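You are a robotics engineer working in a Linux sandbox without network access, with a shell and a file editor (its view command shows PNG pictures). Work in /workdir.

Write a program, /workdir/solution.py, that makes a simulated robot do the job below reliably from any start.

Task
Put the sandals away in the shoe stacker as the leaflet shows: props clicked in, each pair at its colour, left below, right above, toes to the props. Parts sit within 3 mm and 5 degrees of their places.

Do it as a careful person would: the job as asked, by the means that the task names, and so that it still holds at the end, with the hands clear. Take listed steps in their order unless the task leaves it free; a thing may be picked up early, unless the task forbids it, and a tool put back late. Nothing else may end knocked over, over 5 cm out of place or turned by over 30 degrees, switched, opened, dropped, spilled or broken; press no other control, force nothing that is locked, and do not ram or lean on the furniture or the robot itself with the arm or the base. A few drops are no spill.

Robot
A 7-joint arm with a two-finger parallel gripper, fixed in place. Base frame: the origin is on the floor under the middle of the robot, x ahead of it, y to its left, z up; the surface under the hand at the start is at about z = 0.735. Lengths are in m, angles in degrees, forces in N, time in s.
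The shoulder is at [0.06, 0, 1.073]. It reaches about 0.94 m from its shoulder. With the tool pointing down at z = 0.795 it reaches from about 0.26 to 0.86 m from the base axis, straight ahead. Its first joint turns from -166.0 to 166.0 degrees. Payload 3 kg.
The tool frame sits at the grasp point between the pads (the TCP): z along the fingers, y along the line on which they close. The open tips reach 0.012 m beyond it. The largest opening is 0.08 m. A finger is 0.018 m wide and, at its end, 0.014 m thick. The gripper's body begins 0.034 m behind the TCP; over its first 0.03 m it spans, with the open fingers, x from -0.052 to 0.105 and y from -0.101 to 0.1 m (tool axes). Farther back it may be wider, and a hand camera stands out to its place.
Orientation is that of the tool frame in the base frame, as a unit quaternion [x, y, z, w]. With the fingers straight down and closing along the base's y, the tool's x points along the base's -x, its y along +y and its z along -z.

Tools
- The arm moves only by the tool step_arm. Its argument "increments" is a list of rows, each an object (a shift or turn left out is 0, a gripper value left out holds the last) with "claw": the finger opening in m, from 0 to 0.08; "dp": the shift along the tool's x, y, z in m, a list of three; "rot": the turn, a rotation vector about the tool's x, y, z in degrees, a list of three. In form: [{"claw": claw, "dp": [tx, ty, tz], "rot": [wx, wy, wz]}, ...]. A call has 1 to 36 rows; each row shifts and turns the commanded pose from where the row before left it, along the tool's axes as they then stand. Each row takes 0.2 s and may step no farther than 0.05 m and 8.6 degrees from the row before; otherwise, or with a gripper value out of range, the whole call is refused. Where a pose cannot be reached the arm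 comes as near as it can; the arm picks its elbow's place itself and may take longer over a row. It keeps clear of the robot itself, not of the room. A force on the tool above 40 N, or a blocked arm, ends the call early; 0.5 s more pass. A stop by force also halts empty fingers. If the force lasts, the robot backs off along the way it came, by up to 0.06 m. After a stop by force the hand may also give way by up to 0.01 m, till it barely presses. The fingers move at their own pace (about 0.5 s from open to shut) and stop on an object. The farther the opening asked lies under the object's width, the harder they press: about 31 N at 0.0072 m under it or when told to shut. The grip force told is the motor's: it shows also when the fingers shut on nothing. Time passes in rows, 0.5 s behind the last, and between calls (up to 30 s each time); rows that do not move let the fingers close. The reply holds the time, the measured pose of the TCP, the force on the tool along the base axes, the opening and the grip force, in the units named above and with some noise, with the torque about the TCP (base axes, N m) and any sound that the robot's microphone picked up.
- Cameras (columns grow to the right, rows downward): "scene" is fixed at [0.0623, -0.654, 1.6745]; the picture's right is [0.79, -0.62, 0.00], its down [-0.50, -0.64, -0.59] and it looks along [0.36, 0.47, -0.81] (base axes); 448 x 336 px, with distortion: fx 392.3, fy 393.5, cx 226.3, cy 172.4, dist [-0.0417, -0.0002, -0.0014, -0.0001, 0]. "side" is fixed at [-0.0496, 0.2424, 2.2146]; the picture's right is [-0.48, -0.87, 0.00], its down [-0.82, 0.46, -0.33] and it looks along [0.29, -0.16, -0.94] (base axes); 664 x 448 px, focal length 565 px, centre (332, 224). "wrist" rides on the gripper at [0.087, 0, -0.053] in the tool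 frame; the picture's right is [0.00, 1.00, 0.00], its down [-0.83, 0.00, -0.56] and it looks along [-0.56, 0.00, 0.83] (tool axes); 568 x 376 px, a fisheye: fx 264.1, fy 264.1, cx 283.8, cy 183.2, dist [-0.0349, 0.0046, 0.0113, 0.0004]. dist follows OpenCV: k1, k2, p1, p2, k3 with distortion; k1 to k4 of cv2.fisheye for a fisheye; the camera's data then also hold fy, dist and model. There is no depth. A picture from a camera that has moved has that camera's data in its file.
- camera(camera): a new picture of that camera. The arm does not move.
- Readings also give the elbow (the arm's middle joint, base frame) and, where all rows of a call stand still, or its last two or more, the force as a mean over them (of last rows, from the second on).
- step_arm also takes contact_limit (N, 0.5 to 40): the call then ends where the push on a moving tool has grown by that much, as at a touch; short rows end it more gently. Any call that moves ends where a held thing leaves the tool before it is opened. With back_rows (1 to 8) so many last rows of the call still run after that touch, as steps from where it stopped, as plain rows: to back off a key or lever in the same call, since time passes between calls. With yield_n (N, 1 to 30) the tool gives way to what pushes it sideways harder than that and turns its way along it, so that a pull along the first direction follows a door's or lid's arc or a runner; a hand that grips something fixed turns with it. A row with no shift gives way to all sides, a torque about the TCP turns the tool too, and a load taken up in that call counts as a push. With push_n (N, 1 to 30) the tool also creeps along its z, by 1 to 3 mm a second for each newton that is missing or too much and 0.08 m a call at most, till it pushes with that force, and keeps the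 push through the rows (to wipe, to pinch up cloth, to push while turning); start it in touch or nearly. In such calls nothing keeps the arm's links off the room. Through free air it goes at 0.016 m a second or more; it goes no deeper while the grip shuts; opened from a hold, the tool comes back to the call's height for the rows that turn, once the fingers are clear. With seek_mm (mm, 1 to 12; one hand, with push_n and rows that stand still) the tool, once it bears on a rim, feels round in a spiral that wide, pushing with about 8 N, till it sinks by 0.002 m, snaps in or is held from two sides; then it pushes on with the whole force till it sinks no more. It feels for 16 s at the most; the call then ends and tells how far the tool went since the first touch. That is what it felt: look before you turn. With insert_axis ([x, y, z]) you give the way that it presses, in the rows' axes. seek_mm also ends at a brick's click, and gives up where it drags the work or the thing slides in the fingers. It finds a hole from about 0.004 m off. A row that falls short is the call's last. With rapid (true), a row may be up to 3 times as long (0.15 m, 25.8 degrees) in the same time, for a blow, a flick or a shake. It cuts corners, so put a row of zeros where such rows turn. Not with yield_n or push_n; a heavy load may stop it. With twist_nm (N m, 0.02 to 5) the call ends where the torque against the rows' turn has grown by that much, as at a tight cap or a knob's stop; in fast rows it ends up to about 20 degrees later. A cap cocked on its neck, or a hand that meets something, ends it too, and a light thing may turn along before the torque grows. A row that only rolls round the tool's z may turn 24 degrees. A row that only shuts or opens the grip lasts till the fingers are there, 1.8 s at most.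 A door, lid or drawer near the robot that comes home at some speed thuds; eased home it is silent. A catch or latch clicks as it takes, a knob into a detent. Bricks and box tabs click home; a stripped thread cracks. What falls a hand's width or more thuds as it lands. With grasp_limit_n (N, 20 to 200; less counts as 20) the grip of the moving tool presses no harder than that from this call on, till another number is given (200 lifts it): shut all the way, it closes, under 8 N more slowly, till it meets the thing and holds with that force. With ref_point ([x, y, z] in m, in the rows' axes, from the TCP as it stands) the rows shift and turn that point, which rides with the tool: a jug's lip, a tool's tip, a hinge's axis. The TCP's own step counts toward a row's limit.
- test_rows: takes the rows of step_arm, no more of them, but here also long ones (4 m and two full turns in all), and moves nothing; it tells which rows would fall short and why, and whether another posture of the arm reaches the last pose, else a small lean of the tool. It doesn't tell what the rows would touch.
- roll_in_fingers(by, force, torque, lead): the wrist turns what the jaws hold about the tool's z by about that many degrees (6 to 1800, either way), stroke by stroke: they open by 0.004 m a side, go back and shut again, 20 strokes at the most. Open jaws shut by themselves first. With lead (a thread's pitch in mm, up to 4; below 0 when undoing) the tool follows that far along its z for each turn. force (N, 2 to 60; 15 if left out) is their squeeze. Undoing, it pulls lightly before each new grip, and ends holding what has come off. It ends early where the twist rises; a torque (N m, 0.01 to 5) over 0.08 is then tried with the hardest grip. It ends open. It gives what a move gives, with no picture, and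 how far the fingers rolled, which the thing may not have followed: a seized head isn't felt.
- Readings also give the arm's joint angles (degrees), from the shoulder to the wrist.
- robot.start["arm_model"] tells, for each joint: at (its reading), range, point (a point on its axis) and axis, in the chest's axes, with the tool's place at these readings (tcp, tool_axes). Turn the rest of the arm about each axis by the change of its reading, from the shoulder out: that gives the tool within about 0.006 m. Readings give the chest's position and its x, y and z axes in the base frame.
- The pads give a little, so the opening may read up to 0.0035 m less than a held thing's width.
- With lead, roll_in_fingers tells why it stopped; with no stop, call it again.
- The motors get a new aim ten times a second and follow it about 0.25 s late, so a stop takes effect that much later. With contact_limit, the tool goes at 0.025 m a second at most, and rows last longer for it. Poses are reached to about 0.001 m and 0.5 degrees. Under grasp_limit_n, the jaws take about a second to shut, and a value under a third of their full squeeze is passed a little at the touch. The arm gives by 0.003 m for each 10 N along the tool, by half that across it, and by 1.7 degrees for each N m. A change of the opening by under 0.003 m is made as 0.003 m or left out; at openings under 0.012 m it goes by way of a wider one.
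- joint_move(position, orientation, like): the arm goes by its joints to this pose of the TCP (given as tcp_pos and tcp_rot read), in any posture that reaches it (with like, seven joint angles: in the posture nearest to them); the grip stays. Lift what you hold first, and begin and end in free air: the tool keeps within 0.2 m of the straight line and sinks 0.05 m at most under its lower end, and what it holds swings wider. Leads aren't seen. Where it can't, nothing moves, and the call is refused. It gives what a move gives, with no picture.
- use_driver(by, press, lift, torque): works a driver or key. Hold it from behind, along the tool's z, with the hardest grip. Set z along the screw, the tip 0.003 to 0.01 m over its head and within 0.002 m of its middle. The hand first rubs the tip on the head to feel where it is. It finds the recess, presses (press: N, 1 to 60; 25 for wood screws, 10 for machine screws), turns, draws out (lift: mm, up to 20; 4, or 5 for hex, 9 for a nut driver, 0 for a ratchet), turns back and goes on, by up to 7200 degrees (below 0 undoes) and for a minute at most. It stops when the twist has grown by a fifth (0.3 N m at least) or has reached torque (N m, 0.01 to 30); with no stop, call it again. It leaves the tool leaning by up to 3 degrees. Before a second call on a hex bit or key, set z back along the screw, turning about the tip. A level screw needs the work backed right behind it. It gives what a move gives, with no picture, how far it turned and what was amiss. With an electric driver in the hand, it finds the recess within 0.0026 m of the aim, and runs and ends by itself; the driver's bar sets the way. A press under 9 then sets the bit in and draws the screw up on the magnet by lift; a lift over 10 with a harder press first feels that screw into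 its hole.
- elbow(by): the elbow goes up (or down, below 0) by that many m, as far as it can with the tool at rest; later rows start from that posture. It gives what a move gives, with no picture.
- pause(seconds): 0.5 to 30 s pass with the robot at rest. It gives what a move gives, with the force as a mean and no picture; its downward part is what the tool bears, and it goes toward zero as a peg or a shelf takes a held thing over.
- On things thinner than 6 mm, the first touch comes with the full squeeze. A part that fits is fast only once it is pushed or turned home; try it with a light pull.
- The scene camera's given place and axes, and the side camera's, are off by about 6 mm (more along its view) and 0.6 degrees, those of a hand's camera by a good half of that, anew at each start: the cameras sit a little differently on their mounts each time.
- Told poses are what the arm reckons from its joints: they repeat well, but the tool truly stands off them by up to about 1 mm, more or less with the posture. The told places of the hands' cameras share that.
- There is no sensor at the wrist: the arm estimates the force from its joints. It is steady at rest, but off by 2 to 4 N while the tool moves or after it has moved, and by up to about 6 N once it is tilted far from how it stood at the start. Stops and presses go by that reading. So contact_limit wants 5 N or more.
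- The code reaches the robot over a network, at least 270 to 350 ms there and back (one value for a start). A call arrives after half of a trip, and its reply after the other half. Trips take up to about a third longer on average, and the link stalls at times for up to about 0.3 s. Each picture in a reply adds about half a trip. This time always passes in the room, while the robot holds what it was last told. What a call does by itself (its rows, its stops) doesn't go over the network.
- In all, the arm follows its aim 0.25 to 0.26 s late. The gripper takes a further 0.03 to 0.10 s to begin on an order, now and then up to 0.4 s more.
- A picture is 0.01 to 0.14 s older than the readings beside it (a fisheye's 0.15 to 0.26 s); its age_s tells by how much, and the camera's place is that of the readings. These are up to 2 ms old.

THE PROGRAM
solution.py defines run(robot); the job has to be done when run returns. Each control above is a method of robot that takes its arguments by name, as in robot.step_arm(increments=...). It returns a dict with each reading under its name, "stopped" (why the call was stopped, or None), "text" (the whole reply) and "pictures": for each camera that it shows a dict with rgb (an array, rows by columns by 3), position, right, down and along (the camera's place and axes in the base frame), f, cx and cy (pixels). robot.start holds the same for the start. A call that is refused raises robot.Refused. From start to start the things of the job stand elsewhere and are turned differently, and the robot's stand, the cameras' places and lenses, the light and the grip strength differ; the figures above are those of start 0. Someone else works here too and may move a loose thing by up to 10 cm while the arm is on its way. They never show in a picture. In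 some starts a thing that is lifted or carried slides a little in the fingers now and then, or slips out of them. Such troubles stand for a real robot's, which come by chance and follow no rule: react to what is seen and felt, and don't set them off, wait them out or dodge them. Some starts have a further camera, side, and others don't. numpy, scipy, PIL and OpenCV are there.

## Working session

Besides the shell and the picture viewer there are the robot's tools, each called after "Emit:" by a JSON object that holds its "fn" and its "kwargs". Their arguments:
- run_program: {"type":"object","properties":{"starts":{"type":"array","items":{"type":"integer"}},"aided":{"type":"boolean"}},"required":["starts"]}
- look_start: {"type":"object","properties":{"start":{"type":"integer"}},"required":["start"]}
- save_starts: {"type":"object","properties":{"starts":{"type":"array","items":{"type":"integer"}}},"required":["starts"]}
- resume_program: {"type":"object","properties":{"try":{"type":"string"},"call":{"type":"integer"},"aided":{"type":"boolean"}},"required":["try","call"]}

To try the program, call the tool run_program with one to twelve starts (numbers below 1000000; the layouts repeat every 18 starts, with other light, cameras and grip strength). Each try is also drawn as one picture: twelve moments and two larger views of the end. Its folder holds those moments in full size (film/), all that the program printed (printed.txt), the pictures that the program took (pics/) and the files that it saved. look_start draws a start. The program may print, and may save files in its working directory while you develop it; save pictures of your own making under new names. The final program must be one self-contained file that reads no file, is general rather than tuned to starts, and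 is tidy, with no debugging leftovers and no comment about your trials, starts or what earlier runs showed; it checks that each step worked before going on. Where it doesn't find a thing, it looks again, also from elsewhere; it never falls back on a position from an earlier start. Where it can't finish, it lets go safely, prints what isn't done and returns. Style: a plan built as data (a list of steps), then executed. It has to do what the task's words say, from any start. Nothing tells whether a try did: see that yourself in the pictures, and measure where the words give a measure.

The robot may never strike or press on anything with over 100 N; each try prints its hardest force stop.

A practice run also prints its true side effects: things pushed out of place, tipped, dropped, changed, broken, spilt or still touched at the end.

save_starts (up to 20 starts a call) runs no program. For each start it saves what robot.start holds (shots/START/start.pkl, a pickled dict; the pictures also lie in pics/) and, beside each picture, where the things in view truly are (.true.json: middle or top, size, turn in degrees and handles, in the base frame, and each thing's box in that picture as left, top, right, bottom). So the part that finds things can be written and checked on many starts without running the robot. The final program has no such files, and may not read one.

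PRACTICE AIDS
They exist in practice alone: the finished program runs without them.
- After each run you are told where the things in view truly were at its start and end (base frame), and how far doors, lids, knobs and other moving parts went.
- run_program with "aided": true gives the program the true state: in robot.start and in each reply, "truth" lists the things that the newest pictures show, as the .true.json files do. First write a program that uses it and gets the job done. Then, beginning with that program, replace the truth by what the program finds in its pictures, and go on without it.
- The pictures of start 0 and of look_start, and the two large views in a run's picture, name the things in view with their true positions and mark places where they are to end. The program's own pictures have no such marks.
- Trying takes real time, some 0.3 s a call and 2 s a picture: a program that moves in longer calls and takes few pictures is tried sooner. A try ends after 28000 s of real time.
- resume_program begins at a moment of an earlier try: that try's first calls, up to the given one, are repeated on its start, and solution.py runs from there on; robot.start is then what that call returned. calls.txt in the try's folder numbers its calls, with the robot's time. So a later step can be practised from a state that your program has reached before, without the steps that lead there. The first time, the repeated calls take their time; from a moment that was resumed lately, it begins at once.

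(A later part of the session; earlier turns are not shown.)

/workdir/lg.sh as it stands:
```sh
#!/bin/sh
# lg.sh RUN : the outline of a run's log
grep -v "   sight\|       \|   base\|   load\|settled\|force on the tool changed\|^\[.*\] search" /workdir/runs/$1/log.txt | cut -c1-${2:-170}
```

Emit:
{"fn": "run_program", "kwargs": {"starts": [110,111,112,113,114,115,116,117,118,119,120,121], "aided": false}}

```text
start 110: the program ran to its end; ended at 662 s after 331 calls; force stops 0; side effects: none; picture: runs/019_start110/film.png
truly, at the start (base frame, m): red beach sandal middle [0.594, -0.42, 0.763], turned -84.0 degrees; stacker deck middle [0.497, 0.208, 0.753], turned -90.0 degrees; red beach sandal middle [0.447, 0.425, 0.763], turned 117.0 degrees; yellow beach sandal middle [0.29, 0.342, 0.763], turned -78.0 degrees; stacker deck middle [0.317, 0.032, 0.753], turned -180.0 degrees; yellow beach sandal middle [0.323, -0.385, 0.763], turned 65.0 degrees; blue beach sandal middle [0.562, 0.35, 0.763], turned -88.0 degrees; stacker deck middle [0.497, -0.224, 0.753], turned -90.0 degrees; blue beach sandal middle [0.447, -0.366, 0.763], turned 91.0 degrees; deck prop middle [0.317, 0.204, 0.78], turned 0.0 degrees; deck prop middle [0.317, -0.143, 0.78], turned 0.0 degrees; deck prop middle [0.317, -0.218, 0.78], turned 0.0 degrees; stacker base middle [0.497, -0.008, 0.763], turned -90.0 degrees; grey work board middle [0.447, -0.008, 0.739], turned -90.0 degrees; stacker leaflet middle [0.74, 0.02, 0.868], turned -92.0 degrees
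truly, at the end (base frame, m): red beach sandal middle [0.496, 0.091, 0.777], turned -2.0 degrees; stacker deck middle [0.498, 0.092, 0.811], turned -90.0 degrees; red beach sandal middle [0.474, 0.092, 0.825], turned 1.0 degrees; yellow beach sandal middle [0.496, -0.008, 0.777], turned 0.0 degrees; stacker deck middle [0.497, -0.008, 0.811], turned -90.0 degrees; yellow beach sandal middle [0.474, -0.008, 0.825], turned 1.0 degrees; blue beach sandal middle [0.496, -0.107, 0.777], turned 1.0 degrees; stacker deck middle [0.497, -0.108, 0.811], turned -90.0 degrees; blue beach sandal middle [0.475, -0.108, 0.825], turned 1.0 degrees; deck prop middle [0.597, 0.092, 0.795], turned -90.0 degrees; deck prop middle [0.597, -0.008, 0.795], turned 90.0 degrees; deck prop middle [0.597, -0.108, 0.795], turned 90.0 degrees; stacker base middle [0.497, -0.008, 0.763], turned -90.0 degrees; grey work board middle [0.447, -0.008, 0.739], turned -90.0 degrees
calls 331 pics 72 time 661.1

start 111: the program ran to its end; ended at 531 s after 300 calls; force stops 0; side effects: none; picture: runs/019_start111/film.png
truly, at the start (base frame, m): red beach sandal middle [0.714, 0.282, 0.763], turned -166.0 degrees; stacker deck middle [0.24, 0.605, 0.753], turned -45.0 degrees; red beach sandal middle [0.078, 0.688, 0.763], turned 131.0 degrees; yellow beach sandal middle [0.011, 0.563, 0.763], turned -74.0 degrees; stacker deck middle [0.237, 0.353, 0.753], turned -135.0 degrees; yellow beach sandal middle [0.535, 0.088, 0.763], turned 129.0 degrees; blue beach sandal middle [0.185, 0.751, 0.763], turned -43.0 degrees; stacker deck middle [0.545, 0.299, 0.753], turned -45.0 degrees; blue beach sandal middle [0.61, 0.163, 0.763], turned 136.0 degrees; deck prop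 middle [0.115, 0.474, 0.78], turned 45.0 degrees; deck prop middle [0.361, 0.229, 0.78], turned 45.0 degrees; deck prop middle [0.414, 0.176, 0.78], turned 45.0 degrees; grey work board middle [0.357, 0.416, 0.739], turned -45.0 degrees; stacker base middle [0.392, 0.452, 0.763], turned -45.0 degrees
truly, at the end (base frame, m): red beach sandal middle [0.327, 0.52, 0.777], turned 44.0 degrees; stacker deck middle [0.327, 0.521, 0.811], turned -46.0 degrees; red beach sandal middle [0.31, 0.505, 0.825], turned 44.0 degrees; yellow beach sandal middle [0.396, 0.447, 0.777], turned 43.0 degrees; stacker deck middle [0.396, 0.45, 0.811], turned -46.0 degrees; yellow beach sandal middle [0.381, 0.434, 0.825], turned 44.0 degrees; blue beach sandal middle [0.466, 0.377, 0.777], turned 44.0 degrees; stacker deck middle [0.466, 0.377, 0.811], turned -46.0 degrees; blue beach sandal middle [0.451, 0.361, 0.825], turned 44.0 degrees; deck prop middle [0.399, 0.59, 0.795], turned -46.0 degrees; deck prop middle [0.468, 0.518, 0.794], turned 134.0 degrees; deck prop middle [0.538, 0.446, 0.795], turned 134.0 degrees; stacker base middle [0.397, 0.449, 0.763], turned -46.0 degrees; grey work board middle [0.357, 0.417, 0.739], turned -45.0 degrees
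calls 300 pics 65 time 530.2

start 112: the program ran to its end; ended at 601 s after 335 calls; force stops 0; side effects: none; picture: runs/019_start112/film.png
truly, at the start (base frame, m): red beach sandal middle [0.732, 0.302, 0.763], turned -136.0 degrees; stacker deck middle [0.275, 0.64, 0.753], turned -45.0 degrees; red beach sandal middle [0.139, 0.705, 0.763], turned -42.0 degrees; yellow beach sandal middle [-0.013, 0.672, 0.763], turned -1.0 degrees; stacker deck middle [0.272, 0.388, 0.753], turned -135.0 degrees; yellow beach sandal middle [0.608, 0.078, 0.763], turned 158.0 degrees; blue beach sandal middle [0.22, 0.786, 0.763], turned -43.0 degrees; stacker deck middle [0.581, 0.334, 0.753], turned -45.0 degrees; blue beach sandal middle [0.645, 0.199, 0.763], turned 136.0 degrees; deck prop middle [0.151, 0.51, 0.78], turned 45.0 degrees; deck prop middle [0.396, 0.264, 0.78], turned 45.0 degrees; deck prop middle [0.449, 0.211, 0.78], turned 45.0 degrees; grey work board middle [0.392, 0.452, 0.739], turned -45.0 degrees; stacker base middle [0.428, 0.487, 0.763], turned -45.0 degrees
truly, at the end (base frame, m): red beach sandal middle [0.357, 0.557, 0.777], turned 44.0 degrees; stacker deck middle [0.357, 0.559, 0.811], turned -45.0 degrees; red beach sandal middle [0.342, 0.543, 0.825], turned 45.0 degrees; yellow beach sandal middle [0.429, 0.486, 0.777], turned 44.0 degrees; stacker deck middle [0.429, 0.489, 0.811], turned -45.0 degrees; yellow beach sandal middle [0.412, 0.472, 0.825], turned 47.0 degrees; blue beach sandal middle [0.498, 0.415, 0.777], turned 45.0 degrees; stacker deck middle [0.498, 0.417, 0.811], turned -45.0 degrees; blue beach sandal middle [0.483, 0.402, 0.825], turned 46.0 degrees; deck prop middle [0.429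, 0.629, 0.795], turned -46.0 degrees; deck prop middle [0.499, 0.558, 0.795], turned -46.0 degrees; deck prop middle [0.57, 0.487, 0.795], turned -45.0 degrees; stacker base middle [0.428, 0.488, 0.763], turned -45.0 degrees; grey work board middle [0.393, 0.452, 0.739], turned -45.0 degrees
Looking again: the prop has shifted too far in the fingers
calls 335 pics 78 time 600.1

start 113: the program ran to its end; ended at 699 s after 391 calls; force stops 0; side effects: none; picture: runs/019_start113/film.png
truly, at the start (base frame, m): red beach sandal middle [0.62, -0.324, 0.763], turned -99.0 degrees; stacker deck middle [0.547, 0.258, 0.753], turned -90.0 degrees; red beach sandal middle [0.486, 0.37, 0.763], turned 32.0 degrees; yellow beach sandal middle [0.34, 0.462, 0.763], turned 96.0 degrees; stacker deck middle [0.366, 0.098, 0.753], turned 5.0 degrees; yellow beach sandal middle [0.398, -0.35, 0.763], turned 82.0 degrees; blue beach sandal middle [0.627, 0.381, 0.763], turned 90.0 degrees; stacker deck middle [0.547, -0.174, 0.753], turned -90.0 degrees; blue beach sandal middle [0.497, -0.316, 0.763], turned 91.0 degrees; deck prop middle [0.367, 0.254, 0.78], turned 0.0 degrees; deck prop middle [0.367, -0.093, 0.78], turned 0.0 degrees; deck prop middle [0.367, -0.168, 0.78], turned 0.0 degrees; stacker base middle [0.547, 0.042, 0.763], turned -90.0 degrees; grey work board middle [0.497, 0.042, 0.739], turned -90.0 degrees
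truly, at the end (base frame, m): red beach sandal middle [0.546, 0.142, 0.777], turned -1.0 degrees; stacker deck middle [0.547, 0.142, 0.811], turned -90.0 degrees; red beach sandal middle [0.525, 0.142, 0.825], turned 0.0 degrees; yellow beach sandal middle [0.545, 0.042, 0.777], turned -1.0 degrees; stacker deck middle [0.547, 0.041, 0.811], turned -90.0 degrees; yellow beach sandal middle [0.524, 0.042, 0.825], turned 0.0 degrees; blue beach sandal middle [0.546, -0.058, 0.777], turned -1.0 degrees; stacker deck middle [0.547, -0.058, 0.811], turned -90.0 degrees; blue beach sandal middle [0.524, -0.058, 0.825], turned 0.0 degrees; deck prop middle [0.647, 0.142, 0.795], turned -90.0 degrees; deck prop middle [0.647, 0.042, 0.795], turned 90.0 degrees; deck prop middle [0.647, -0.058, 0.795], turned 90.0 degrees; stacker base middle [0.547, 0.042, 0.763], turned -90.0 degrees; grey work board middle [0.497, 0.042, 0.739], turned -90.0 degrees
Looking again: the left red sandal has shifted too far in the fingers
Looking again: it slipped out of the fingers
calls 391 pics 91 time 698.5

start 114: the program ran to its end; ended at 517 s after 294 calls; force stops 0; side effects: none; picture: runs/019_start114/film.png
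truly, at the start (base frame, m): red beach sandal middle [0.612, -0.342, 0.763], turned 57.0 degrees; stacker deck middle [0.547, 0.308, 0.753], turned -90.0 degrees; red beach sandal middle [0.515, 0.503, 0.763], turned -88.0 degrees; yellow beach sandal middle [0.369, 0.432, 0.763], turned 85.0 degrees; stacker deck middle [0.367, 0.132, 0.753], turned -180.0 degrees; yellow beach sandal middle [0.364, -0.303, 0.763], turned -144.0 degrees; blue beach sandal middle [0.612, 0.45, 0.763], turned -88.0 degrees; stacker deck middle [0.547, -0.124, 0.753], turned -90.0 degrees; blue beach sandal middle [0.497, -0.266, 0.763], turned 91.0 degrees; deck prop middle [0.367, 0.304, 0.78], turned 0.0 degrees; deck prop middle [0.367, -0.043, 0.78], turned 0.0 degrees; deck prop middle [0.367, -0.118, 0.78], turned 0.0 degrees; grey work board middle [0.497, 0.092, 0.739], turned -90.0 degrees; stacker base middle [0.547, 0.092, 0.763], turned -90.0 degrees
truly, at the end (base frame, m): red beach sandal middle [0.545, 0.192, 0.777], turned 0.0 degrees; stacker deck middle [0.547, 0.193, 0.811], turned -90.0 degrees; red beach sandal middle [0.525, 0.192, 0.825], turned 0.0 degrees; yellow beach sandal middle [0.546, 0.093, 0.777], turned 1.0 degrees; stacker deck middle [0.547, 0.093, 0.811], turned -90.0 degrees; yellow beach sandal middle [0.525, 0.093, 0.825], turned -1.0 degrees; blue beach sandal middle [0.546, -0.007, 0.777], turned 0.0 degrees; stacker deck middle [0.547, -0.008, 0.811], turned -90.0 degrees; blue beach sandal middle [0.525, -0.007, 0.825], turned 1.0 degrees; deck prop middle [0.647, 0.192, 0.795], turned -91.0 degrees; deck prop middle [0.647, 0.092, 0.795], turned -90.0 degrees; deck prop middle [0.647, -0.008, 0.795], turned 90.0 degrees; stacker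 base middle [0.547, 0.092, 0.763], turned -90.0 degrees; grey work board middle [0.497, 0.092, 0.739], turned -90.0 degrees
calls 294 pics 67 time 516.0

start 115: the program ran to its end; ended at 511 s after 293 calls; force stops 0; side effects: none; picture: runs/019_start115/film.png
truly, at the start (base frame, m): red beach sandal middle [0.612, -0.266, 0.763], turned 94.0 degrees; stacker deck middle [0.547, 0.308, 0.753], turned -90.0 degrees; red beach sandal middle [0.503, 0.527, 0.763], turned 101.0 degrees; yellow beach sandal middle [0.39, 0.533, 0.763], turned 81.0 degrees; stacker deck middle [0.371, 0.158, 0.753], turned -7.0 degrees; yellow beach sandal middle [0.382, -0.266, 0.763], turned 88.0 degrees; blue beach sandal middle [0.612, 0.45, 0.763], turned -88.0 degrees; stacker deck middle [0.547, -0.124, 0.753], turned -90.0 degrees; blue beach sandal middle [0.497, -0.266, 0.763], turned 91.0 degrees; deck prop middle [0.367, 0.304, 0.78], turned 0.0 degrees; deck prop middle [0.367, -0.043, 0.78], turned 0.0 degrees; deck prop middle [0.367, -0.118, 0.78], turned 0.0 degrees; stacker base middle [0.547, 0.092, 0.763], turned -90.0 degrees; grey work board middle [0.497, 0.092, 0.739], turned -90.0 degrees; stacker leaflet middle [0.834, 0.058, 0.868], turned -90.0 degrees
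truly, at the end (base frame, m): red beach sandal middle [0.546, 0.192, 0.777], turned 0.0 degrees; stacker deck middle [0.547, 0.193, 0.811], turned -90.0 degrees; red beach sandal middle [0.524, 0.192, 0.825], turned 1.0 degrees; yellow beach sandal middle [0.545, 0.092, 0.777], turned 0.0 degrees; stacker deck middle [0.548, 0.092, 0.811], turned -90.0 degrees; yellow beach sandal middle [0.524, 0.092, 0.825], turned 0.0 degrees; blue beach sandal middle [0.547, -0.009, 0.777], turned -2.0 degrees; stacker deck middle [0.547, -0.008, 0.811], turned -90.0 degrees; blue beach sandal middle [0.525, -0.007, 0.825], turned 2.0 degrees; deck prop middle [0.647, 0.192, 0.795], turned -91.0 degrees; deck prop middle [0.647, 0.092, 0.795], turned -90.0 degrees; deck prop middle [0.647, -0.008, 0.795], turned 89.0 degrees; stacker base middle [0.547, 0.092, 0.763], turned -90.0 degrees; grey work board middle [0.497, 0.092, 0.739], turned -90.0 degrees
calls 293 pics 66 time 510.3

start 116: the program ran to its end; ended at 1087 s after 559 calls; force stops 0; side effects: none; picture: runs/019_start116/film.png
truly, at the start (base frame, m): red beach sandal middle [0.762, 0.316, 0.763], turned 139.0 degrees; stacker deck middle [0.31, 0.675, 0.753], turned -45.0 degrees; red beach sandal middle [0.175, 0.741, 0.763], turned -42.0 degrees; yellow beach sandal middle [0.056, 0.663, 0.763], turned 108.0 degrees; stacker deck middle [0.308, 0.424, 0.753], turned -135.0 degrees; yellow beach sandal middle [0.617, 0.126, 0.763], turned -44.0 degrees; blue beach sandal middle [0.256, 0.821, 0.763], turned -43.0 degrees; stacker deck middle [0.616, 0.37, 0.753], turned -45.0 degrees; blue beach sandal middle [0.703, 0.221, 0.763], turned 117.0 degrees; deck prop middle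 [0.186, 0.545, 0.78], turned 45.0 degrees; deck prop middle [0.431, 0.3, 0.78], turned 45.0 degrees; deck prop middle [0.484, 0.247, 0.78], turned 45.0 degrees
truly, at the end (base frame, m): red beach sandal middle [0.393, 0.591, 0.777], turned 44.0 degrees; stacker deck middle [0.394, 0.592, 0.811], turned -45.0 degrees; red beach sandal middle [0.377, 0.577, 0.825], turned 46.0 degrees; yellow beach sandal middle [0.464, 0.521, 0.777], turned 44.0 degrees; stacker deck middle [0.464, 0.522, 0.811], turned -45.0 degrees; yellow beach sandal middle [0.449, 0.505, 0.825], turned 44.0 degrees; blue beach sandal middle [0.535, 0.45, 0.777], turned 43.0 degrees; stacker deck middle [0.535, 0.45, 0.811], turned -45.0 degrees; blue beach sandal middle [0.519, 0.434, 0.825], turned 44.0 degrees; deck prop middle [0.466, 0.663, 0.795], turned -46.0 degrees; deck prop middle [0.536, 0.591, 0.795], turned -46.0 degrees; deck prop middle [0.606, 0.52, 0.795], turned -45.0 degrees; stacker base middle [0.465, 0.521, 0.763], turned -45.0 degrees; grey work board middle [0.428, 0.487, 0.739], turned -45.0 degrees
Looking again: it slipped out of the fingers
Looking again: it slipped out of the fingers
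Looking again: it slipped out of the fingers
Looking again: it slipped out of the fingers
Looking again: it slipped out of the fingers
calls 559 pics 133 time 1086.2

start 117: the program ran to its end; ended at 525 s after 288 calls; force stops 0; side effects: none; picture: runs/019_start117/film.png
truly, at the start (base frame, m): red beach sandal middle [0.685, 0.253, 0.763], turned 136.0 degrees; stacker deck middle [0.24, 0.605, 0.753], turned -45.0 degrees; red beach sandal middle [0.104, 0.67, 0.763], turned -42.0 degrees; yellow beach sandal middle [-0.008, 0.627, 0.763], turned 114.0 degrees; stacker deck middle [0.219, 0.366, 0.753], turned 44.0 degrees; yellow beach sandal middle [0.569, 0.088, 0.763], turned -49.0 degrees; blue beach sandal middle [0.185, 0.751, 0.763], turned -43.0 degrees; stacker deck middle [0.545, 0.299, 0.753], turned -45.0 degrees; blue beach sandal middle [0.619, 0.188, 0.763], turned 137.0 degrees; deck prop middle [0.115, 0.474, 0.78], turned 45.0 degrees; deck prop middle [0.361, 0.229, 0.78], turned 45.0 degrees; deck prop middle [0.414, 0.176, 0.78], turned 45.0 degrees
truly, at the end (base frame, m): red beach sandal middle [0.322, 0.522, 0.777], turned 46.0 degrees; stacker deck middle [0.322, 0.523, 0.811], turned -45.0 degrees; red beach sandal middle [0.306, 0.507, 0.825], turned 46.0 degrees; yellow beach sandal middle [0.392, 0.45, 0.777], turned 45.0 degrees; stacker deck middle [0.393, 0.452, 0.811], turned -45.0 degrees; yellow beach sandal middle [0.377, 0.435, 0.825], turned 45.0 degrees; blue beach sandal middle [0.463, 0.382, 0.777], turned 45.0 degrees; stacker deck middle [0.463, 0.381, 0.811], turned -45.0 degrees; blue beach sandal middle [0.446, 0.366, 0.825], turned 46.0 degrees; deck prop middle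 [0.393, 0.594, 0.795], turned -45.0 degrees; deck prop middle [0.464, 0.523, 0.795], turned -45.0 degrees; deck prop middle [0.534, 0.452, 0.795], turned -45.0 degrees; stacker base middle [0.393, 0.452, 0.763], turned -45.0 degrees; grey work board middle [0.357, 0.417, 0.739], turned -45.0 degrees
calls 288 pics 65 time 524.1

start 118: the program ran to its end; ended at 649 s after 366 calls; force stops 0; side effects: none; picture: runs/019_start118/film.png
truly, at the start (base frame, m): red beach sandal middle [0.666, 0.248, 0.763], turned 130.0 degrees; stacker deck middle [0.204, 0.64, 0.753], turned -45.0 degrees; red beach sandal middle [0.069, 0.705, 0.763], turned -42.0 degrees; yellow beach sandal middle [-0.013, 0.623, 0.763], turned -47.0 degrees; stacker deck middle [0.202, 0.388, 0.753], turned -135.0 degrees; yellow beach sandal middle [0.559, 0.098, 0.763], turned -41.0 degrees; blue beach sandal middle [0.222, 0.845, 0.759], turned -23.0 degrees; stacker deck middle [0.51, 0.334, 0.753], turned -45.0 degrees; blue beach sandal middle [0.575, 0.199, 0.763], turned 136.0 degrees; deck prop middle [0.08, 0.51, 0.78], turned 45.0 degrees; deck prop middle [0.325, 0.264, 0.78], turned 45.0 degrees; deck prop middle [0.378, 0.211, 0.78], turned 45.0 degrees; grey work board middle [0.322, 0.452, 0.739], turned -45.0 degrees; stacker base middle [0.357, 0.487, 0.763], turned -45.0 degrees
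truly, at the end (base frame, m): red beach sandal middle [0.286, 0.557, 0.777], turned 45.0 degrees; stacker deck middle [0.287, 0.558, 0.811], turned -45.0 degrees; red beach sandal middle [0.271, 0.544, 0.825], turned 45.0 degrees; yellow beach sandal middle [0.357, 0.487, 0.777], turned 45.0 degrees; stacker deck middle [0.358, 0.489, 0.812], turned -45.0 degrees; yellow beach sandal middle [0.34, 0.471, 0.825], turned 45.0 degrees; blue beach sandal middle [0.427, 0.417, 0.777], turned 45.0 degrees; stacker deck middle [0.427, 0.418, 0.811], turned -45.0 degrees; blue beach sandal middle [0.412, 0.402, 0.825], turned 46.0 degrees; deck prop middle [0.357, 0.629, 0.795], turned -45.0 degrees; deck prop middle [0.428, 0.558, 0.795], turned -45.0 degrees; deck prop middle [0.499, 0.488, 0.795], turned -45.0 degrees; stacker base middle [0.357, 0.488, 0.763], turned -45.0 degrees; grey work board middle [0.322, 0.452, 0.739], turned -45.0 degrees; stacker leaflet middle [0.598, 0.612, 0.868], turned -41.0 degrees
calls 366 pics 80 time 648.7

start 119: the program ran to its end; ended at 634 s after 340 calls; force stops 0; side effects: none; picture: runs/019_start119/film.png
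truly, at the start (base frame, m): red beach sandal middle [0.645, -0.393, 0.763], turned -175.0 degrees; stacker deck middle [0.547, 0.258, 0.753], turned -90.0 degrees; red beach sandal middle [0.497, 0.4, 0.763], turned -87.0 degrees; yellow beach sandal middle [0.366, 0.429, 0.763], turned -48.0 degrees; stacker deck middle [0.367, 0.082, 0.753], turned -180.0 degrees; yellow beach sandal middle [0.362, -0.326, 0.763], turned 89.0 degrees; blue beach sandal middle [0.735, 0.381, 0.759], turned 155.0 degrees; stacker deck middle [0.547, -0.174, 0.753], turned -90.0 degrees; blue beach sandal middle [0.497, -0.316, 0.763], turned 91.0 degrees; deck prop middle [0.367, 0.254, 0.78], turned 0.0 degrees; deck prop middle [0.367, -0.093, 0.78], turned 0.0 degrees; deck prop middle [0.367, -0.168, 0.78], turned 0.0 degrees; grey work board middle [0.497, 0.042, 0.739], turned -90.0 degrees; stacker base middle [0.547, 0.042, 0.763], turned -90.0 degrees
truly, at the end (base frame, m): red beach sandal middle [0.546, 0.139, 0.777], turned -2.0 degrees; stacker deck middle [0.547, 0.139, 0.811], turned -90.0 degrees; red beach sandal middle [0.526, 0.139, 0.825], turned -1.0 degrees; yellow beach sandal middle [0.545, 0.04, 0.777], turned 0.0 degrees; stacker deck middle [0.546, 0.04, 0.811], turned -91.0 degrees; yellow beach sandal middle [0.523, 0.04, 0.825], turned 1.0 degrees; blue beach sandal middle [0.545, -0.06, 0.777], turned -1.0 degrees; stacker deck middle [0.546, -0.061, 0.811], turned -91.0 degrees; blue beach sandal middle [0.524, -0.059, 0.825], turned 2.0 degrees; deck prop middle [0.647, 0.138, 0.795], turned -90.0 degrees; deck prop middle [0.647, 0.038, 0.795], turned 89.0 degrees; deck prop middle [0.646, -0.062, 0.795], turned 90.0 degrees; stacker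 base middle [0.547, 0.039, 0.763], turned -90.0 degrees; grey work board middle [0.497, 0.042, 0.739], turned -90.0 degrees
Looking again: it slipped out of the fingers
calls 340 pics 79 time 633.0

start 120: the program ran to its end; ended at 680 s after 354 calls; force stops 0; side effects: none; picture: runs/019_start120/film.png
truly, at the start (base frame, m): red beach sandal middle [0.723, 0.338, 0.763], turned -167.0 degrees; stacker deck middle [0.24, 0.675, 0.753], turned -45.0 degrees; red beach sandal middle [0.104, 0.741, 0.763], turned -42.0 degrees; yellow beach sandal middle [0.022, 0.659, 0.763], turned -47.0 degrees; stacker deck middle [0.237, 0.424, 0.753], turned -135.0 degrees; yellow beach sandal middle [0.529, 0.153, 0.763], turned 133.0 degrees; blue beach sandal middle [0.185, 0.821, 0.763], turned -43.0 degrees; stacker deck middle [0.545, 0.37, 0.753], turned -45.0 degrees; blue beach sandal middle [0.61, 0.234, 0.763], turned 136.0 degrees; deck prop middle [0.115, 0.545, 0.78], turned 45.0 degrees; deck prop middle [0.361, 0.3, 0.78], turned 45.0 degrees; deck prop middle [0.414, 0.247, 0.78], turned 45.0 degrees; grey work board middle [0.357, 0.487, 0.739], turned -45.0 degrees; stacker base middle [0.392, 0.523, 0.763], turned -45.0 degrees
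truly, at the end (base frame, m): red beach sandal middle [0.321, 0.594, 0.777], turned 45.0 degrees; stacker deck middle [0.321, 0.595, 0.811], turned -45.0 degrees; red beach sandal middle [0.306, 0.58, 0.825], turned 46.0 degrees; yellow beach sandal middle [0.392, 0.526, 0.777], turned 46.0 degrees; stacker deck middle [0.392, 0.526, 0.811], turned -45.0 degrees; yellow beach sandal middle [0.375, 0.509, 0.825], turned 45.0 degrees; blue beach sandal middle [0.463, 0.454, 0.777], turned 45.0 degrees; stacker deck middle [0.464, 0.456, 0.811], turned -44.0 degrees; blue beach sandal middle [0.448, 0.44, 0.825], turned 46.0 degrees; deck prop middle [0.391, 0.667, 0.795], turned -45.0 degrees; deck prop middle [0.463, 0.596, 0.795], turned 135.0 degrees; deck prop middle [0.534, 0.526, 0.795], turned -45.0 degrees; stacker base middle [0.393, 0.525, 0.763], turned -45.0 degrees; grey work board middle [0.357, 0.487, 0.739], turned -45.0 degrees
Looking again: it slipped out of the fingers
calls 354 pics 80 time 679.0

start 121: the program ran to its end; ended at 507 s after 304 calls; force stops 0; side effects: none; picture: runs/019_start121/film.png
truly, at the start (base frame, m): red beach sandal middle [0.692, 0.287, 0.763], turned 10.0 degrees; stacker deck middle [0.24, 0.605, 0.753], turned -45.0 degrees; red beach sandal middle [0.104, 0.67, 0.763], turned -42.0 degrees; yellow beach sandal middle [-0.003, 0.615, 0.763], turned 134.0 degrees; stacker deck middle [0.237, 0.353, 0.753], turned -135.0 degrees; yellow beach sandal middle [0.529, 0.082, 0.763], turned 133.0 degrees; blue beach sandal middle [0.185, 0.751, 0.763], turned -43.0 degrees; stacker deck middle [0.545, 0.299, 0.753], turned -45.0 degrees; blue beach sandal middle [0.61, 0.163,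 0.763], turned 136.0 degrees; deck prop middle [0.115, 0.474, 0.78], turned 45.0 degrees; deck prop middle [0.361, 0.229, 0.78], turned 45.0 degrees; deck prop middle [0.414, 0.176, 0.78], turned 45.0 degrees
truly, at the end (base frame, m): red beach sandal middle [0.322, 0.521, 0.777], turned 44.0 degrees; stacker deck middle [0.321, 0.523, 0.811], turned -45.0 degrees; red beach sandal middle [0.306, 0.507, 0.825], turned 45.0 degrees; yellow beach sandal middle [0.392, 0.45, 0.777], turned 44.0 degrees; stacker deck middle [0.393, 0.452, 0.811], turned -45.0 degrees; yellow beach sandal middle [0.376, 0.436, 0.825], turned 45.0 degrees; blue beach sandal middle [0.464, 0.381, 0.777], turned 44.0 degrees; stacker deck middle [0.463, 0.381, 0.811], turned -45.0 degrees; blue beach sandal middle [0.448, 0.365, 0.825], turned 46.0 degrees; deck prop middle [0.393, 0.593, 0.795], turned -45.0 degrees; deck prop middle [0.463, 0.523, 0.795], turned -45.0 degrees; deck prop middle [0.534, 0.452, 0.795], turned -45.0 degrees; stacker base middle [0.393, 0.452, 0.763], turned -45.0 degrees; grey work board middle [0.357, 0.417, 0.739], turned -45.0 degrees
calls 304 pics 70 time 506.9
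```

```bash
cd /workdir; ls runs/019_start111; cat runs/019_start111/printed.txt | head; ls shots | head -30; ls shots/0 shots/0/pics 2>/dev/null; grep -l "goal\|place" shots/0/pics/*.json | head
```

```text
calls.txt
cases.pkl
film
film.png
log.txt
pics
printed.txt
solution.py
tape.pkl
calls 300 pics 65 time 530.2
0
1
10
11
12
13
14
15
16
17
2
3
4
5
6
7
8
9
shots/0:
pics
start.pkl

shots/0/pics:
000_scene.json
000_scene.png
000_scene.true.json
000_side.json
000_side.png
000_side.true.json
000_wrist.json
000_wrist.png
000_wrist.true.json
```

```bash
cd /workdir; for s in 110 111 112 113 114 115 116 117 118 119 120 121; do echo "== $s"; grep "TROUBLE\|REGROUP\|REFUSED\|stopover\|obstacle\|INSPECT.*False\|lowered False\|click False\|END\|>> step_arm" runs/019_start$s/log.txt | grep -v "heard: snap'\]\|force on the tool changed" | cut -c1-190; done
```

```text
== 110
[115 p27 233.7] REGROUP [ 12.3  54.9 -56.  100.3  54.6  56.6  18.6]
[150 p34 305.9] stopover deck (array([-107.8,   18.6,   25.8,  -90. ,   11.2,    0. ]), array([-188.8,   75.4,  -14.4,  -89.8,   -0. ,   -0. ])) 192.7s
[168 p37 361.1] stopover deck (array([-107.8,    1.6,   25.8,   90. ,  -11.3,    0. ]), array([-188.8,   75.4,  -14.4,  -89.8,   -0. ,   -0. ])) 70.9s
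[172 p38 401.4] REGROUP [-32.6 -16.8  70.  162.   38.1  44.8   2.9]
[331 p72 661.1] END cpu 344
== 111
[300 p65 530.2] END cpu 56
== 112
[ 39 p11  86.8] TROUBLE <run_path>.Trouble: the prop has shifted too far in the fingers [501.2 558.5 860.   44.9  -0.3  -0.1] w 69.0
[335 p78 600.1] END cpu 70
== 113
[116 p27 221.9] TROUBLE <run_path>.Trouble: the left red sandal has shifted too far in the fingers [523.3 145.6 818.6  -0.2  -0.6  -0.1] w 34.3
[186 p44 343.3]    >> step_arm ['stopped in row 9: the held thing left the tool; the commanded pose is now the measured one'] F [2.5, -1.5, 1.1]
[187 p44 345.2] TROUBLE <run_path>.Trouble: it slipped out of the fingers [621.1 342.9 896.9  86.8  -0.8  -0.8] w 31.0
[341 p79 615.5] REGROUP [ 87.1  -5.9 -74.  157.7 -43.1  13.1  53.6]
[391 p91 698.5] END cpu 84
== 114
[ 79 p18 148.2] REGROUP [ 40.4  13.  -55.8 160.   56.8  27.3  20.6]
[172 p38 307.1] REGROUP [ -50.9   10.2   57.7  146.2  -31.4   18.3 -145.3]
[294 p67 516.0] END cpu 65
== 115
[146 p33 265.1]  INSPECT left blue sandal blue False [ 1.6 -1.7  0.4 -0.   0.3 -1.8]
[293 p66 510.3] END cpu 54
== 116
[100 p22 202.6]    >> step_arm ['stopped in row 27: the held thing left the tool; the commanded pose is now the measured one'] F [-1.6, 0.4, 1.1]
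[101 p22 204.4] TROUBLE <run_path>.Trouble: it slipped out of the fingers [447.7 507.7 816.1  44.8  -0.1   0.1] w 31.5
[160 p38 316.9] stopover left blue sandal (array([37. , -0.4, 35. , 90. , 11.2,  0. ]), array([-170.7,  276.5,  -14.3,   90.4,    0. ,    0. ])) 72.3s
[186 p42 397.8]    >> step_arm ['stopped in row 6: the held thing left the tool; the commanded pose is now the measured one'] F [-0.4, -0.6, 0.5]
[187 p42 399.6] TROUBLE <run_path>.Trouble: it slipped out of the fingers [153.9 577.6 862.4 130.2  -0.4   0.4] w 31.9
[234 p54 494.6]    >> step_arm ['stopped in row 4: the held thing left the tool; the commanded pose is now the measured one'] F [-0.8, -1.1, 1.7]
[235 p54 496.4] TROUBLE <run_path>.Trouble: it slipped out of the fingers [143.7 574.4 831.7 128.6  -0.7  -0.1] w 30.8
[282 p66 593.7]    >> step_arm ['stopped in row 25: the held thing left the tool; the commanded pose is now the measured one'] F [-1.2, -0.3, 0.6]
[283 p66 595.5] TROUBLE <run_path>.Trouble: it slipped out of the fingers [517.2 435.6 860.8  44.7   0.    0. ] w 30.8
[376 p88 765.2]  lowered False [-1.1 -0.4  3.1  0.3 -0.   0.1]
[397 p92 796.7]    >> step_arm ['stopped in row 10: the held thing left the tool; the commanded pose is now the measured one'] F [-0.9, -0.4, 2.6]
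[398 p92 798.6] TROUBLE <run_path>.Trouble: it slipped out of the fingers [ 567.3  393.6  885.7 -134.8  -17.6    0.3] w 0.0
[482 p114 965.3]  lowered False [ 1.7  0.1  2.9  0.7 -0.4 -0.3]
[559 p133 1086.2] END cpu 235
== 117
[  4 p1   8.0] REGROUP [ 97.8 -40.5 -65.5 131.6 -28.5  89.6  28.5]
[288 p65 524.1] END cpu 56
== 118
[127 p29 239.3] stopover left blue sandal (array([ 37. ,  -0.8,  34.8, -90. , -22.5,  -0. ]), array([ 51.1, 349.8, -14.3, -90.1,  -0. ,   0. ])) 21.7s
[165 p37 335.6]  INSPECT left blue sandal blue False [ 1.  -2.6  0.2 -0.1  0.2 -0.5]
[168 p38 343.6]  INSPECT left blue sandal blue False [-0.5 -2.6  0.4  0.1  0.4 -0.6]
[192 p42 374.3]  INSPECT left blue sandal blue False [-0.8  1.8  0.5 -0.1  0.4  0.8]
[195 p43 377.4]  INSPECT left blue sandal blue False [-0.9  1.9  0.6 -0.   0.3  0.8]
[366 p80 648.7] END cpu 85
== 119
[157 p36 291.9] REGROUP [124.5  35.3 -86.1 161.9  69.5  37.9  64.8]
[239 p52 446.7]    >> step_arm ['stopped in row 11: the held thing left the tool; the commanded pose is now the measured one'] F [1.4, -0.7, 0.4]
[240 p52 448.6] TROUBLE <run_path>.Trouble: it slipped out of the fingers [498.3 358.3 874.8 111.8  -2.8  -0.2] w 31.2
[340 p79 633.0] END cpu 75
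== 120
[125 p29 236.6] stopover left blue sandal (array([ 37., -15.,  32.,  90.,   0.,   0.]), array([-169.1,  274.8,  -14.4,   89.7,    0. ,    0. ])) 78.3s
[210 p45 410.1]    >> step_arm ['stopped in row 7: the held thing left the tool; the commanded pose is now the measured one'] F [1.3, 0.7, 0.4]
[211 p45 411.9] TROUBLE <run_path>.Trouble: it slipped out of the fingers [ 535.3  357.3  872.9 -135.   -12.1   -0.3] w 0.0
[354 p80 679.0] END cpu 167
== 121
[ 75 p18 140.2] REGROUP [ 82.8  -7.2 -61.7 155.8 -14.7  28.4 -99.8]
[151 p33 267.3]  INSPECT left blue sandal blue False [ 1.7 -1.   0.4  0.   0.2 -1. ]
[189 p41 336.9]  lowered False [-0.8  0.3  3.2 -0.1 -0.2  0.3]
[304 p70 506.9] END cpu 55
```

```bash
cd /workdir; ls runs/019_start111/film runs/019_start111/pics | head -30; tail -3 runs/019_start111/calls.txt | cut -c1-200; ./lg.sh 019_start110 | sed -n 28,75p
```

```text
runs/019_start111/film:
00_0s.png
01_27s.png
02_68s.png
03_94s.png
04_122s.png
05_157s.png
06_191s.png
07_240s.png
08_299s.png
09_379s.png
10_450s.png
11_531s.png

runs/019_start111/pics:
000_scene.json
000_scene.png
000_side.json
000_side.png
000_wrist.json
000_wrist.png
005_wrist.json
005_wrist.png
009_wrist.json
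009_wrist.png
012_wrist.json
012_wrist.png
016_wrist.json
016_wrist.png
020_wrist.json
298 527.8 s test_rows
299 530.2 s step_arm
300 530.5 s camera
[ 92 p22 187.7]  approach left yellow sandal [-206.4  349.3  -14.9  -77.7   -0.1    0.2] grip [-21.    2.2  13.5 180.    0.    0. ] lean 0 68 strain 0.7
[100 p23 203.1]  picked [ 0.2  0.2  0.1 -0.   0.1  0. ] w 34.7 f 16.9 [ 61.  23.  -2. 148.   2.   8. -46.]
[105 p25 211.9]  lined up [ 0.  -0.1  9.6 -0.2 -0.   0.2] [  28.   20.  -22.  150.   33.   14. -205.]
[106 p25 214.6]  lowered True [-0.1 -0.5 -0.9 -0.2 -0.   0.3]
[110 p26 218.8]  INSPECT left yellow sandal yellow True [ 0.5  0.  -0.   0.3  0.4 -0. ]
[110 p26 218.8] STEP left red sandal red
[110 p26 218.8]  approach left red sandal [  98.4 -411.7  -16.3  -84.7   -0.3    0. ] grip [-21.    2.2  13.5  -0.    0.    0. ] lean 0 68 strain 3.5
[115 p27 233.7] REGROUP [ 12.3  54.9 -56.  100.3  54.6  56.6  18.6]
[121 p27 253.3]  picked [ 0.1  0.2  0.3  0.  -0.2 -0.1] w 34.3 f 14.9 [-26.  48. -12.  97.  15.  37.  38.]
[127 p29 264.5]  lined up [-0.3  0.3 10.1 -0.1  0.2  0.1] [  6.  18.   6. 150.  -6.  13.  17.]
[128 p29 266.6]  lowered True [ 0.4 -0.8 -0.6  0.1 -0.2 -0.4]
[132 p30 270.4]  INSPECT left red sandal red True [-0.9 -1.2  0.3  0.1  0.1 -2.1]
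[132 p30 270.4] STEP left blue sandal blue
[132 p30 270.4]  approach left blue sandal [ 64.3 358.1 -15.  -87.8  -0.8   2.4] grip [-21.    2.2  13.5 180.    0.    0. ] lean 3 68 strain 6.2
[140 p31 286.7]  picked [-0.4 -0.  -0.  -0.2  0.2  0.2] w 34.0 f 13.5 [ 18.  44.  18. 108. -27.  31. -37.]
[145 p33 297.6]  lined up [ 0.1 -0.1 10.5  0.   0.2 -0. ] [ -28.   19.   10.  149.  -16.   12. -183.]
[146 p33 301.8]  lowered True [ 0.2  0.2  0.7  0.   0.2 -0. ]
[150 p34 305.9]  INSPECT left blue sandal blue True [0.9 0.5 0.6 0.  0.5 0.6]
[150 p34 305.9] STEP deck yellow
[150 p34 305.9] stopover deck (array([-107.8,   18.6,   25.8,  -90. ,   11.2,    0. ]), array([-188.8,   75.4,  -14.4,  -89.8,   -0. ,   -0. ])) 192.7s
[150 p34 305.9]  approach deck [-178.7   40.2  -14.8  -89.9   -0.2   -0.4] grip [-107.8   18.6   25.8  -90.    11.2    0. ] lean 12 23.6 strain 6.1
[158 p35 349.3]  picked [-0.2 -0.1 -0.5  0.3 -0.   0.2] w 5.0 f 43.0 [  -4.   14.   25.  164.  -11.   14. -149.]
[158 p35 349.3]  setting down deck 
[168 p37 361.1]  set down
[168 p37 361.1] STEP deck yellow
[168 p37 361.1] stopover deck (array([-107.8,    1.6,   25.8,   90. ,  -11.3,    0. ]), array([-188.8,   75.4,  -14.4,  -89.8,   -0. ,   -0. ])) 70.9s
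[168 p37 361.1]  approach deck [-190.1   75.9  -13.7  -90.4   -0.6   -5.6] grip [-107.8    1.6   25.8   90.   -11.3    0. ] lean 17 23.6 strain 6.1
[172 p38 401.4] REGROUP [-32.6 -16.8  70.  162.   38.1  44.8   2.9]
[178 p38 417.1]  picked [ 0.8 -0.3  0.8  0.1  0.  -0.2] w 5.0 f 42.8 [ 22.  12.  13. 164.  18.  15.  17.]
[178 p38 417.1]  setting down deck 
[188 p40 429.0]  set down
[188 p40 429.0] STEP deck yellow
[188 p40 429.0]  approach deck [-189.4   75.7  -14.9  -89.9    0.     0.2] grip [-27.    0.   14.8  -0.  -12.    0. ] lean 12 74 strain 3.0
[196 p41 445.3]  picked [-0.3 -0.2  0.5 -0.1 -0.2  0.2] w 57.1 f 43.2 [ 19.  15.  11. 161. 110.   8.   9.]
[201 p43 453.6]  lined up [-0.2  0.2 13.2  0.1 -0.2  0.2] [ -2.   9.   1. 155.   1.  16.  -3.]
[202 p43 456.1]  lowered True [-0.4  0.3 -0.1 -0.2  0.3  0.2]
[206 p44 460.1]  INSPECT deck yellow True [-0.7  0.2  0.5  0.1  0.4  0.2]
[206 p44 460.1] STEP deck red
[206 p44 460.1]  approach deck [  0.3 215.8 -14.6   0.   -0.1   0.5] grip [-53.    0.   14.8  -0.  -12.    0. ] lean 12 74 strain 4.1
[214 p45 475.0]  picked [-0.1  0.3  0.  -0.3 -0.   0.2] w 57.1 f 42.6 [ 14.  25.  12. 140.   0.  27.  25.]
[220 p47 483.1]  lined up [ 0.2  0.  14.6 -0.3 -0.1  0.1] [  6.   8.   6. 157.  -6.  14.  18.]
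[221 p47 485.3]  lowered True [ 0.5  0.5  0.9 -0.   0.3  0.1]
[225 p48 489.2]  INSPECT deck red True [-0.2 -0.   0.8 -0.2  0.5  0. ]
[225 p48 489.2] STEP deck blue
[225 p48 489.2]  approach deck [   0.7 -215.7  -15.2    0.1   -0.1   -0.2] grip [-53.    0.   14.8  -0.  -12.    0. ] lean 12 74 strain 4.6
[233 p49 504.6]  picked [-0.4 -0.1  0.1 -0.2 -0.3  0.3] w 57.1 f 42.1 [-17.  26. -11. 139.  -2.  26. -25.]
[241 p51 514.8]  lined up [-0.1 -0.3 13.8 -0.  -0.3  0. ] [ -9.   8.  -6. 157.   4.  13. -19.]
[242 p51 517.0]  lowered True [ 0.3  0.4  0.7 -0.1  0.2  0. ]
```

View /workdir/runs/019_start116/film.png

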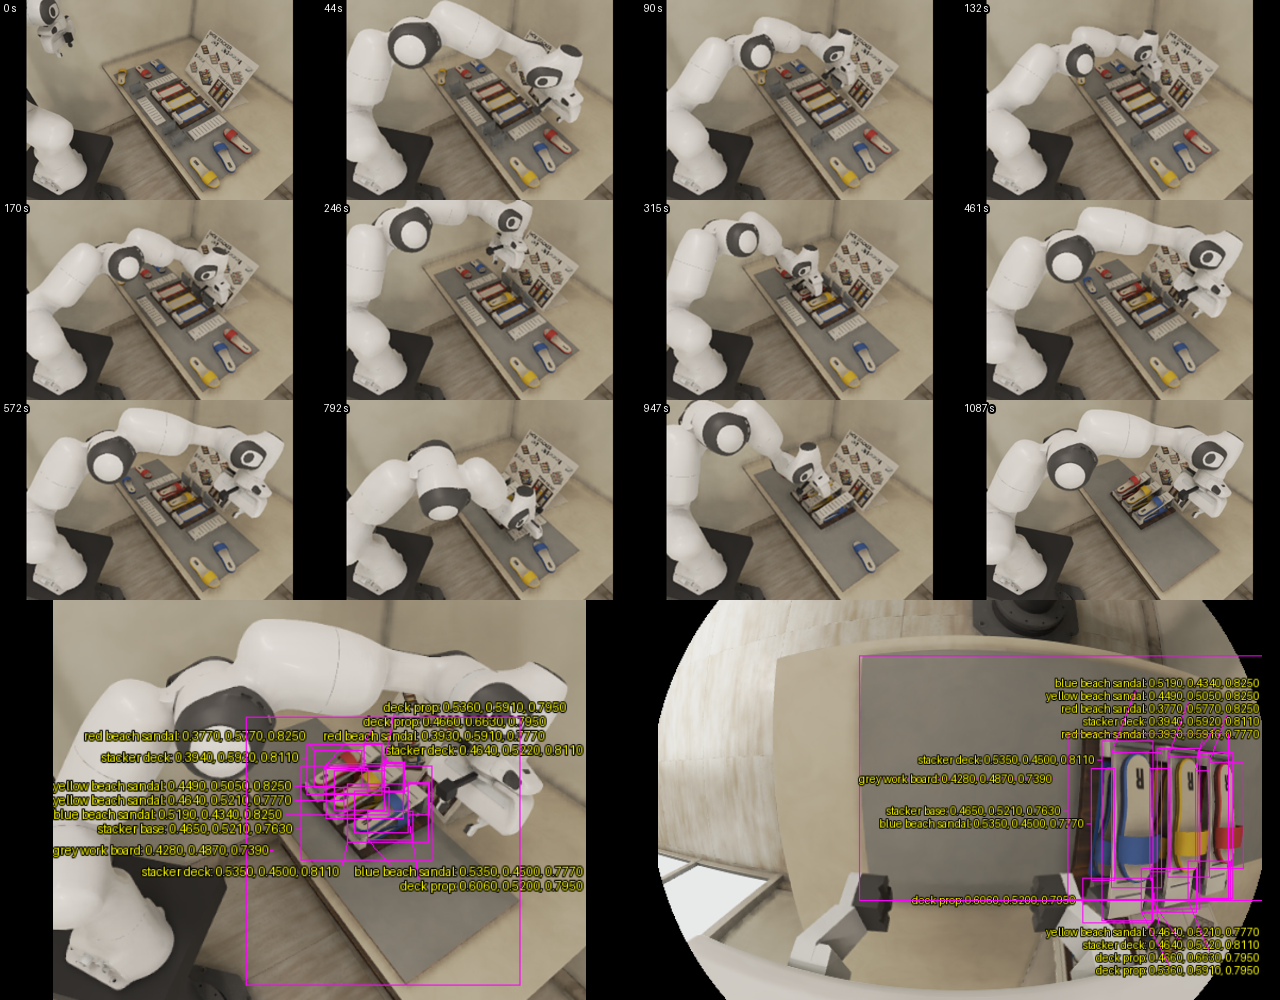

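```bash
cd /workdir; cat > ev.py <<'E'
"""ev.py FILE: rows 'start  x y z yaw (x13: redL deck redR yelL deck yelR bluL deck bluR prop prop prop base)' in mm"""
import sys,numpy as np
W=[(0,100,777,0),(.9,100,811,90),(-21.5,100,825,0),(0,0,777,0),(.9,0,811,90),(-21.5,0,825,0),(0,-100,777,0),(.9,-100,811,90),(-21.5,-100,825,0),(100.7,100,795,90),(100.7,0,795,90),(100.7,-100,795,90)]
allE=[]
for row in open(sys.argv[1]):
    v=np.array(row.replace(';',' ').split(),float); s=int(v[0]); P=v[1:].reshape(13,4); b=P[12]
    ys=P[9:12,:2].mean(0)-b[:2]; h=np.radians(b[3]+90); d=P[9,:2]-P[11,:2]; h2=np.arctan2(-d[0],d[1])
    if abs(np.degrees(h2-h))<0.75: h=(h+h2)/2
    R=np.array([[np.cos(h),-np.sin(h)],[np.sin(h),np.cos(h)]]); E=[]
    for p,w in zip(P,W):
        e=(p[:2]-b[:2])@R-w[:2]; a=(p[3]+w[3]-np.degrees(h)+90)%180-90 if w[0]>90 else (p[3]+w[3]-np.degrees(h)+180)%360-180
        E.append([*e,p[2]-w[2],a])
    E=np.array(E); allE.append(E); n=np.linalg.norm(E[:,:3],axis=1); k=n.argmax()
    print(s,'worst %.1f mm (part %d %s), %.1f deg'%(n.max(),k,E[k,:3].round(1),abs(E[:,3]).max()))
A=np.array(allE)
for name,ix in (('lower',[0,3,6]),('deck',[1,4,7]),('upper',[2,5,8]),('prop',[9,10,11])): X=A[:,ix].reshape(-1,4); print(name,X.mean(0).round(2),X.std(0).round(2))
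E
cat > r019.txt <<'E'
110 496 91 777 -2; 498 92 811 -90; 474 92 825 1; 496 -8 777 0; 497 -8 811 -90; 474 -8 825 1; 496 -107 777 1; 497 -108 811 -90; 475 -108 825 1; 597 92 795 -90; 597 -8 795 90; 597 -108 795 90; 497 -8 763 -90
111 327 520 777 44; 327 521 811 -46; 310 505 825 44; 396 447 777 43; 396 450 811 -46; 381 434 825 44; 466 377 777 44; 466 377 811 -46; 451 361 825 44; 399 590 795 -46; 468 518 794 134; 538 446 795 134; 397 449 763 -46
112 357 557 777 44; 357 559 811 -45; 342 543 825 45; 429 486 777 44; 429 489 811 -45; 412 472 825 47; 498 415 777 45; 498 417 811 -45; 483 402 825 46; 429 629 795 -46; 499 558 795 -46; 570 487 795 -45; 428 488 763 -45
113 546 142 777 -1; 547 142 811 -90; 525 142 825 0; 545 42 777 -1; 547 41 811 -90; 524 42 825 0; 546 -58 777 -1; 547 -58 811 -90; 524 -58 825 0; 647 142 795 -90; 647 42 795 90; 647 -58 795 90; 547 42 763 -90
114 545 192 777 0; 547 193 811 -90; 525 192 825 0; 546 93 777 1; 547 93 811 -90; 525 93 825 -1; 546 -7 777 0; 547 -8 811 -90; 525 -7 825 1; 647 192 795 -91; 647 92 795 -90; 647 -8 795 90; 547 92 763 -90
115 546 192 777 0; 547 193 811 -90; 524 192 825 1; 545 92 777 0; 548 92 811 -90; 524 92 825 0; 547 -9 777 -2; 547 -8 811 -90; 525 -7 825 2; 647 192 795 -91; 647 92 795 -90; 647 -8 795 89; 547 92 763 -90
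116 393 591 777 44; 394 592 811 -45; 377 577 825 46; 464 521 777 44; 464 522 811 -45; 449 505 825 44; 535 450 777 43; 535 450 811 -45; 519 434 825 44; 466 663 795 -46; 536 591 795 -46; 606 520 795 -45; 465 521 763 -45
117 322 522 777 46; 322 523 811 -45; 306 507 825 46; 392 450 777 45; 393 452 811 -45; 377 435 825 45; 463 382 777 45; 463 381 811 -45; 446 366 825 46; 393 594 795 -45; 464 523 795 -45; 534 452 795 -45; 393 452 763 -45
118 286 557 777 45; 287 558 811 -45; 271 544 825 45; 357 487 777 45; 358 489 812 -45; 340 471 825 45; 427 417 777 45; 427 418 811 -45; 412 402 825 46; 357 629 795 -45; 428 558 795 -45; 499 488 795 -45; 357 488 763 -45
119 546 139 777 -2; 547 139 811 -90; 526 139 825 -1; 545 40 777 0; 546 40 811 -91; 523 40 825 1; 545 -60 777 -1; 546 -61 811 -91; 524 -59 825 2; 647 138 795 -90; 647 38 795 89; 646 -62 795 90; 547 39 763 -90
120 321 594 777 45; 321 595 811 -45; 306 580 825 46; 392 526 777 46; 392 526 811 -45; 375 509 825 45; 463 454 777 45; 464 456 811 -44; 448 440 825 46; 391 667 795 -45; 463 596 795 135; 534 526 795 -45; 393 525 763 -45
121 322 521 777 44; 321 523 811 -45; 306 507 825 45; 392 450 777 44; 393 452 811 -45; 376 436 825 45; 464 381 777 44; 463 381 811 -45; 448 365 825 46; 393 593 795 -45; 463 523 795 -45; 534 452 795 -45; 393 452 763 -45
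E
python3 ev.py r019.txt; cat start0/pics/000_scene.json | head -c 1500; ls start0/pics
```

```text
110 worst 1.5 mm (part 2 [-1.5  0.   0. ]), 2.0 deg
111 worst 2.3 mm (part 2 [-2.2  0.7  0. ]), 1.0 deg
112 worst 2.2 mm (part 6 [-1.9 -1.1  0. ]), 2.1 deg
113 worst 2.0 mm (part 3 [-2.  0.  0.]), 1.0 deg
114 worst 2.0 mm (part 0 [-2.  0.  0.]), 1.0 deg
115 worst 2.0 mm (part 3 [-2.  0.  0.]), 2.0 deg
116 worst 2.4 mm (part 2 [-1.7  1.7  0. ]), 1.7 deg
117 worst 2.4 mm (part 8 [-1.7  1.7  0. ]), 1.1 deg
118 worst 2.5 mm (part 5 [-2.5  0.   0. ]), 0.9 deg
119 worst 2.7 mm (part 5 [-2.5  0.9  0. ]), 2.1 deg
120 worst 2.9 mm (part 5 [-2.5  1.5  0. ]), 0.8 deg
121 worst 2.2 mm (part 3 [-2.1 -0.7  0. ]), 1.0 deg
lower [-1.16 -0.08  0.   -0.42] [0.67 0.78 0.   0.79]
deck [-0.94  0.36  0.03  0.  ] [0.58 0.58 0.16 0.27]
upper [-1.11  0.38  0.    0.47] [0.74 0.65 0.   0.79]
prop [-0.84 -0.04 -0.03 -0.19] [0.32 0.5  0.16 0.38]
{"position": [0.0623, -0.654, 1.6745], "right": [0.7876, -0.6162, 0.0], "down": [-0.4967, -0.635, -0.5916], "along": [0.3645, 0.466, -0.8062], "f": 392.3, "cx": 226.3, "cy": 172.4, "fy": 393.5, "dist": [-0.0417, -0.0002, -0.0014, -0.0001, 0], "model": "radial", "age_s": 0.048}000_scene.json
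000_scene.png
000_side.json
000_side.png
000_wrist.json
000_wrist.png
```

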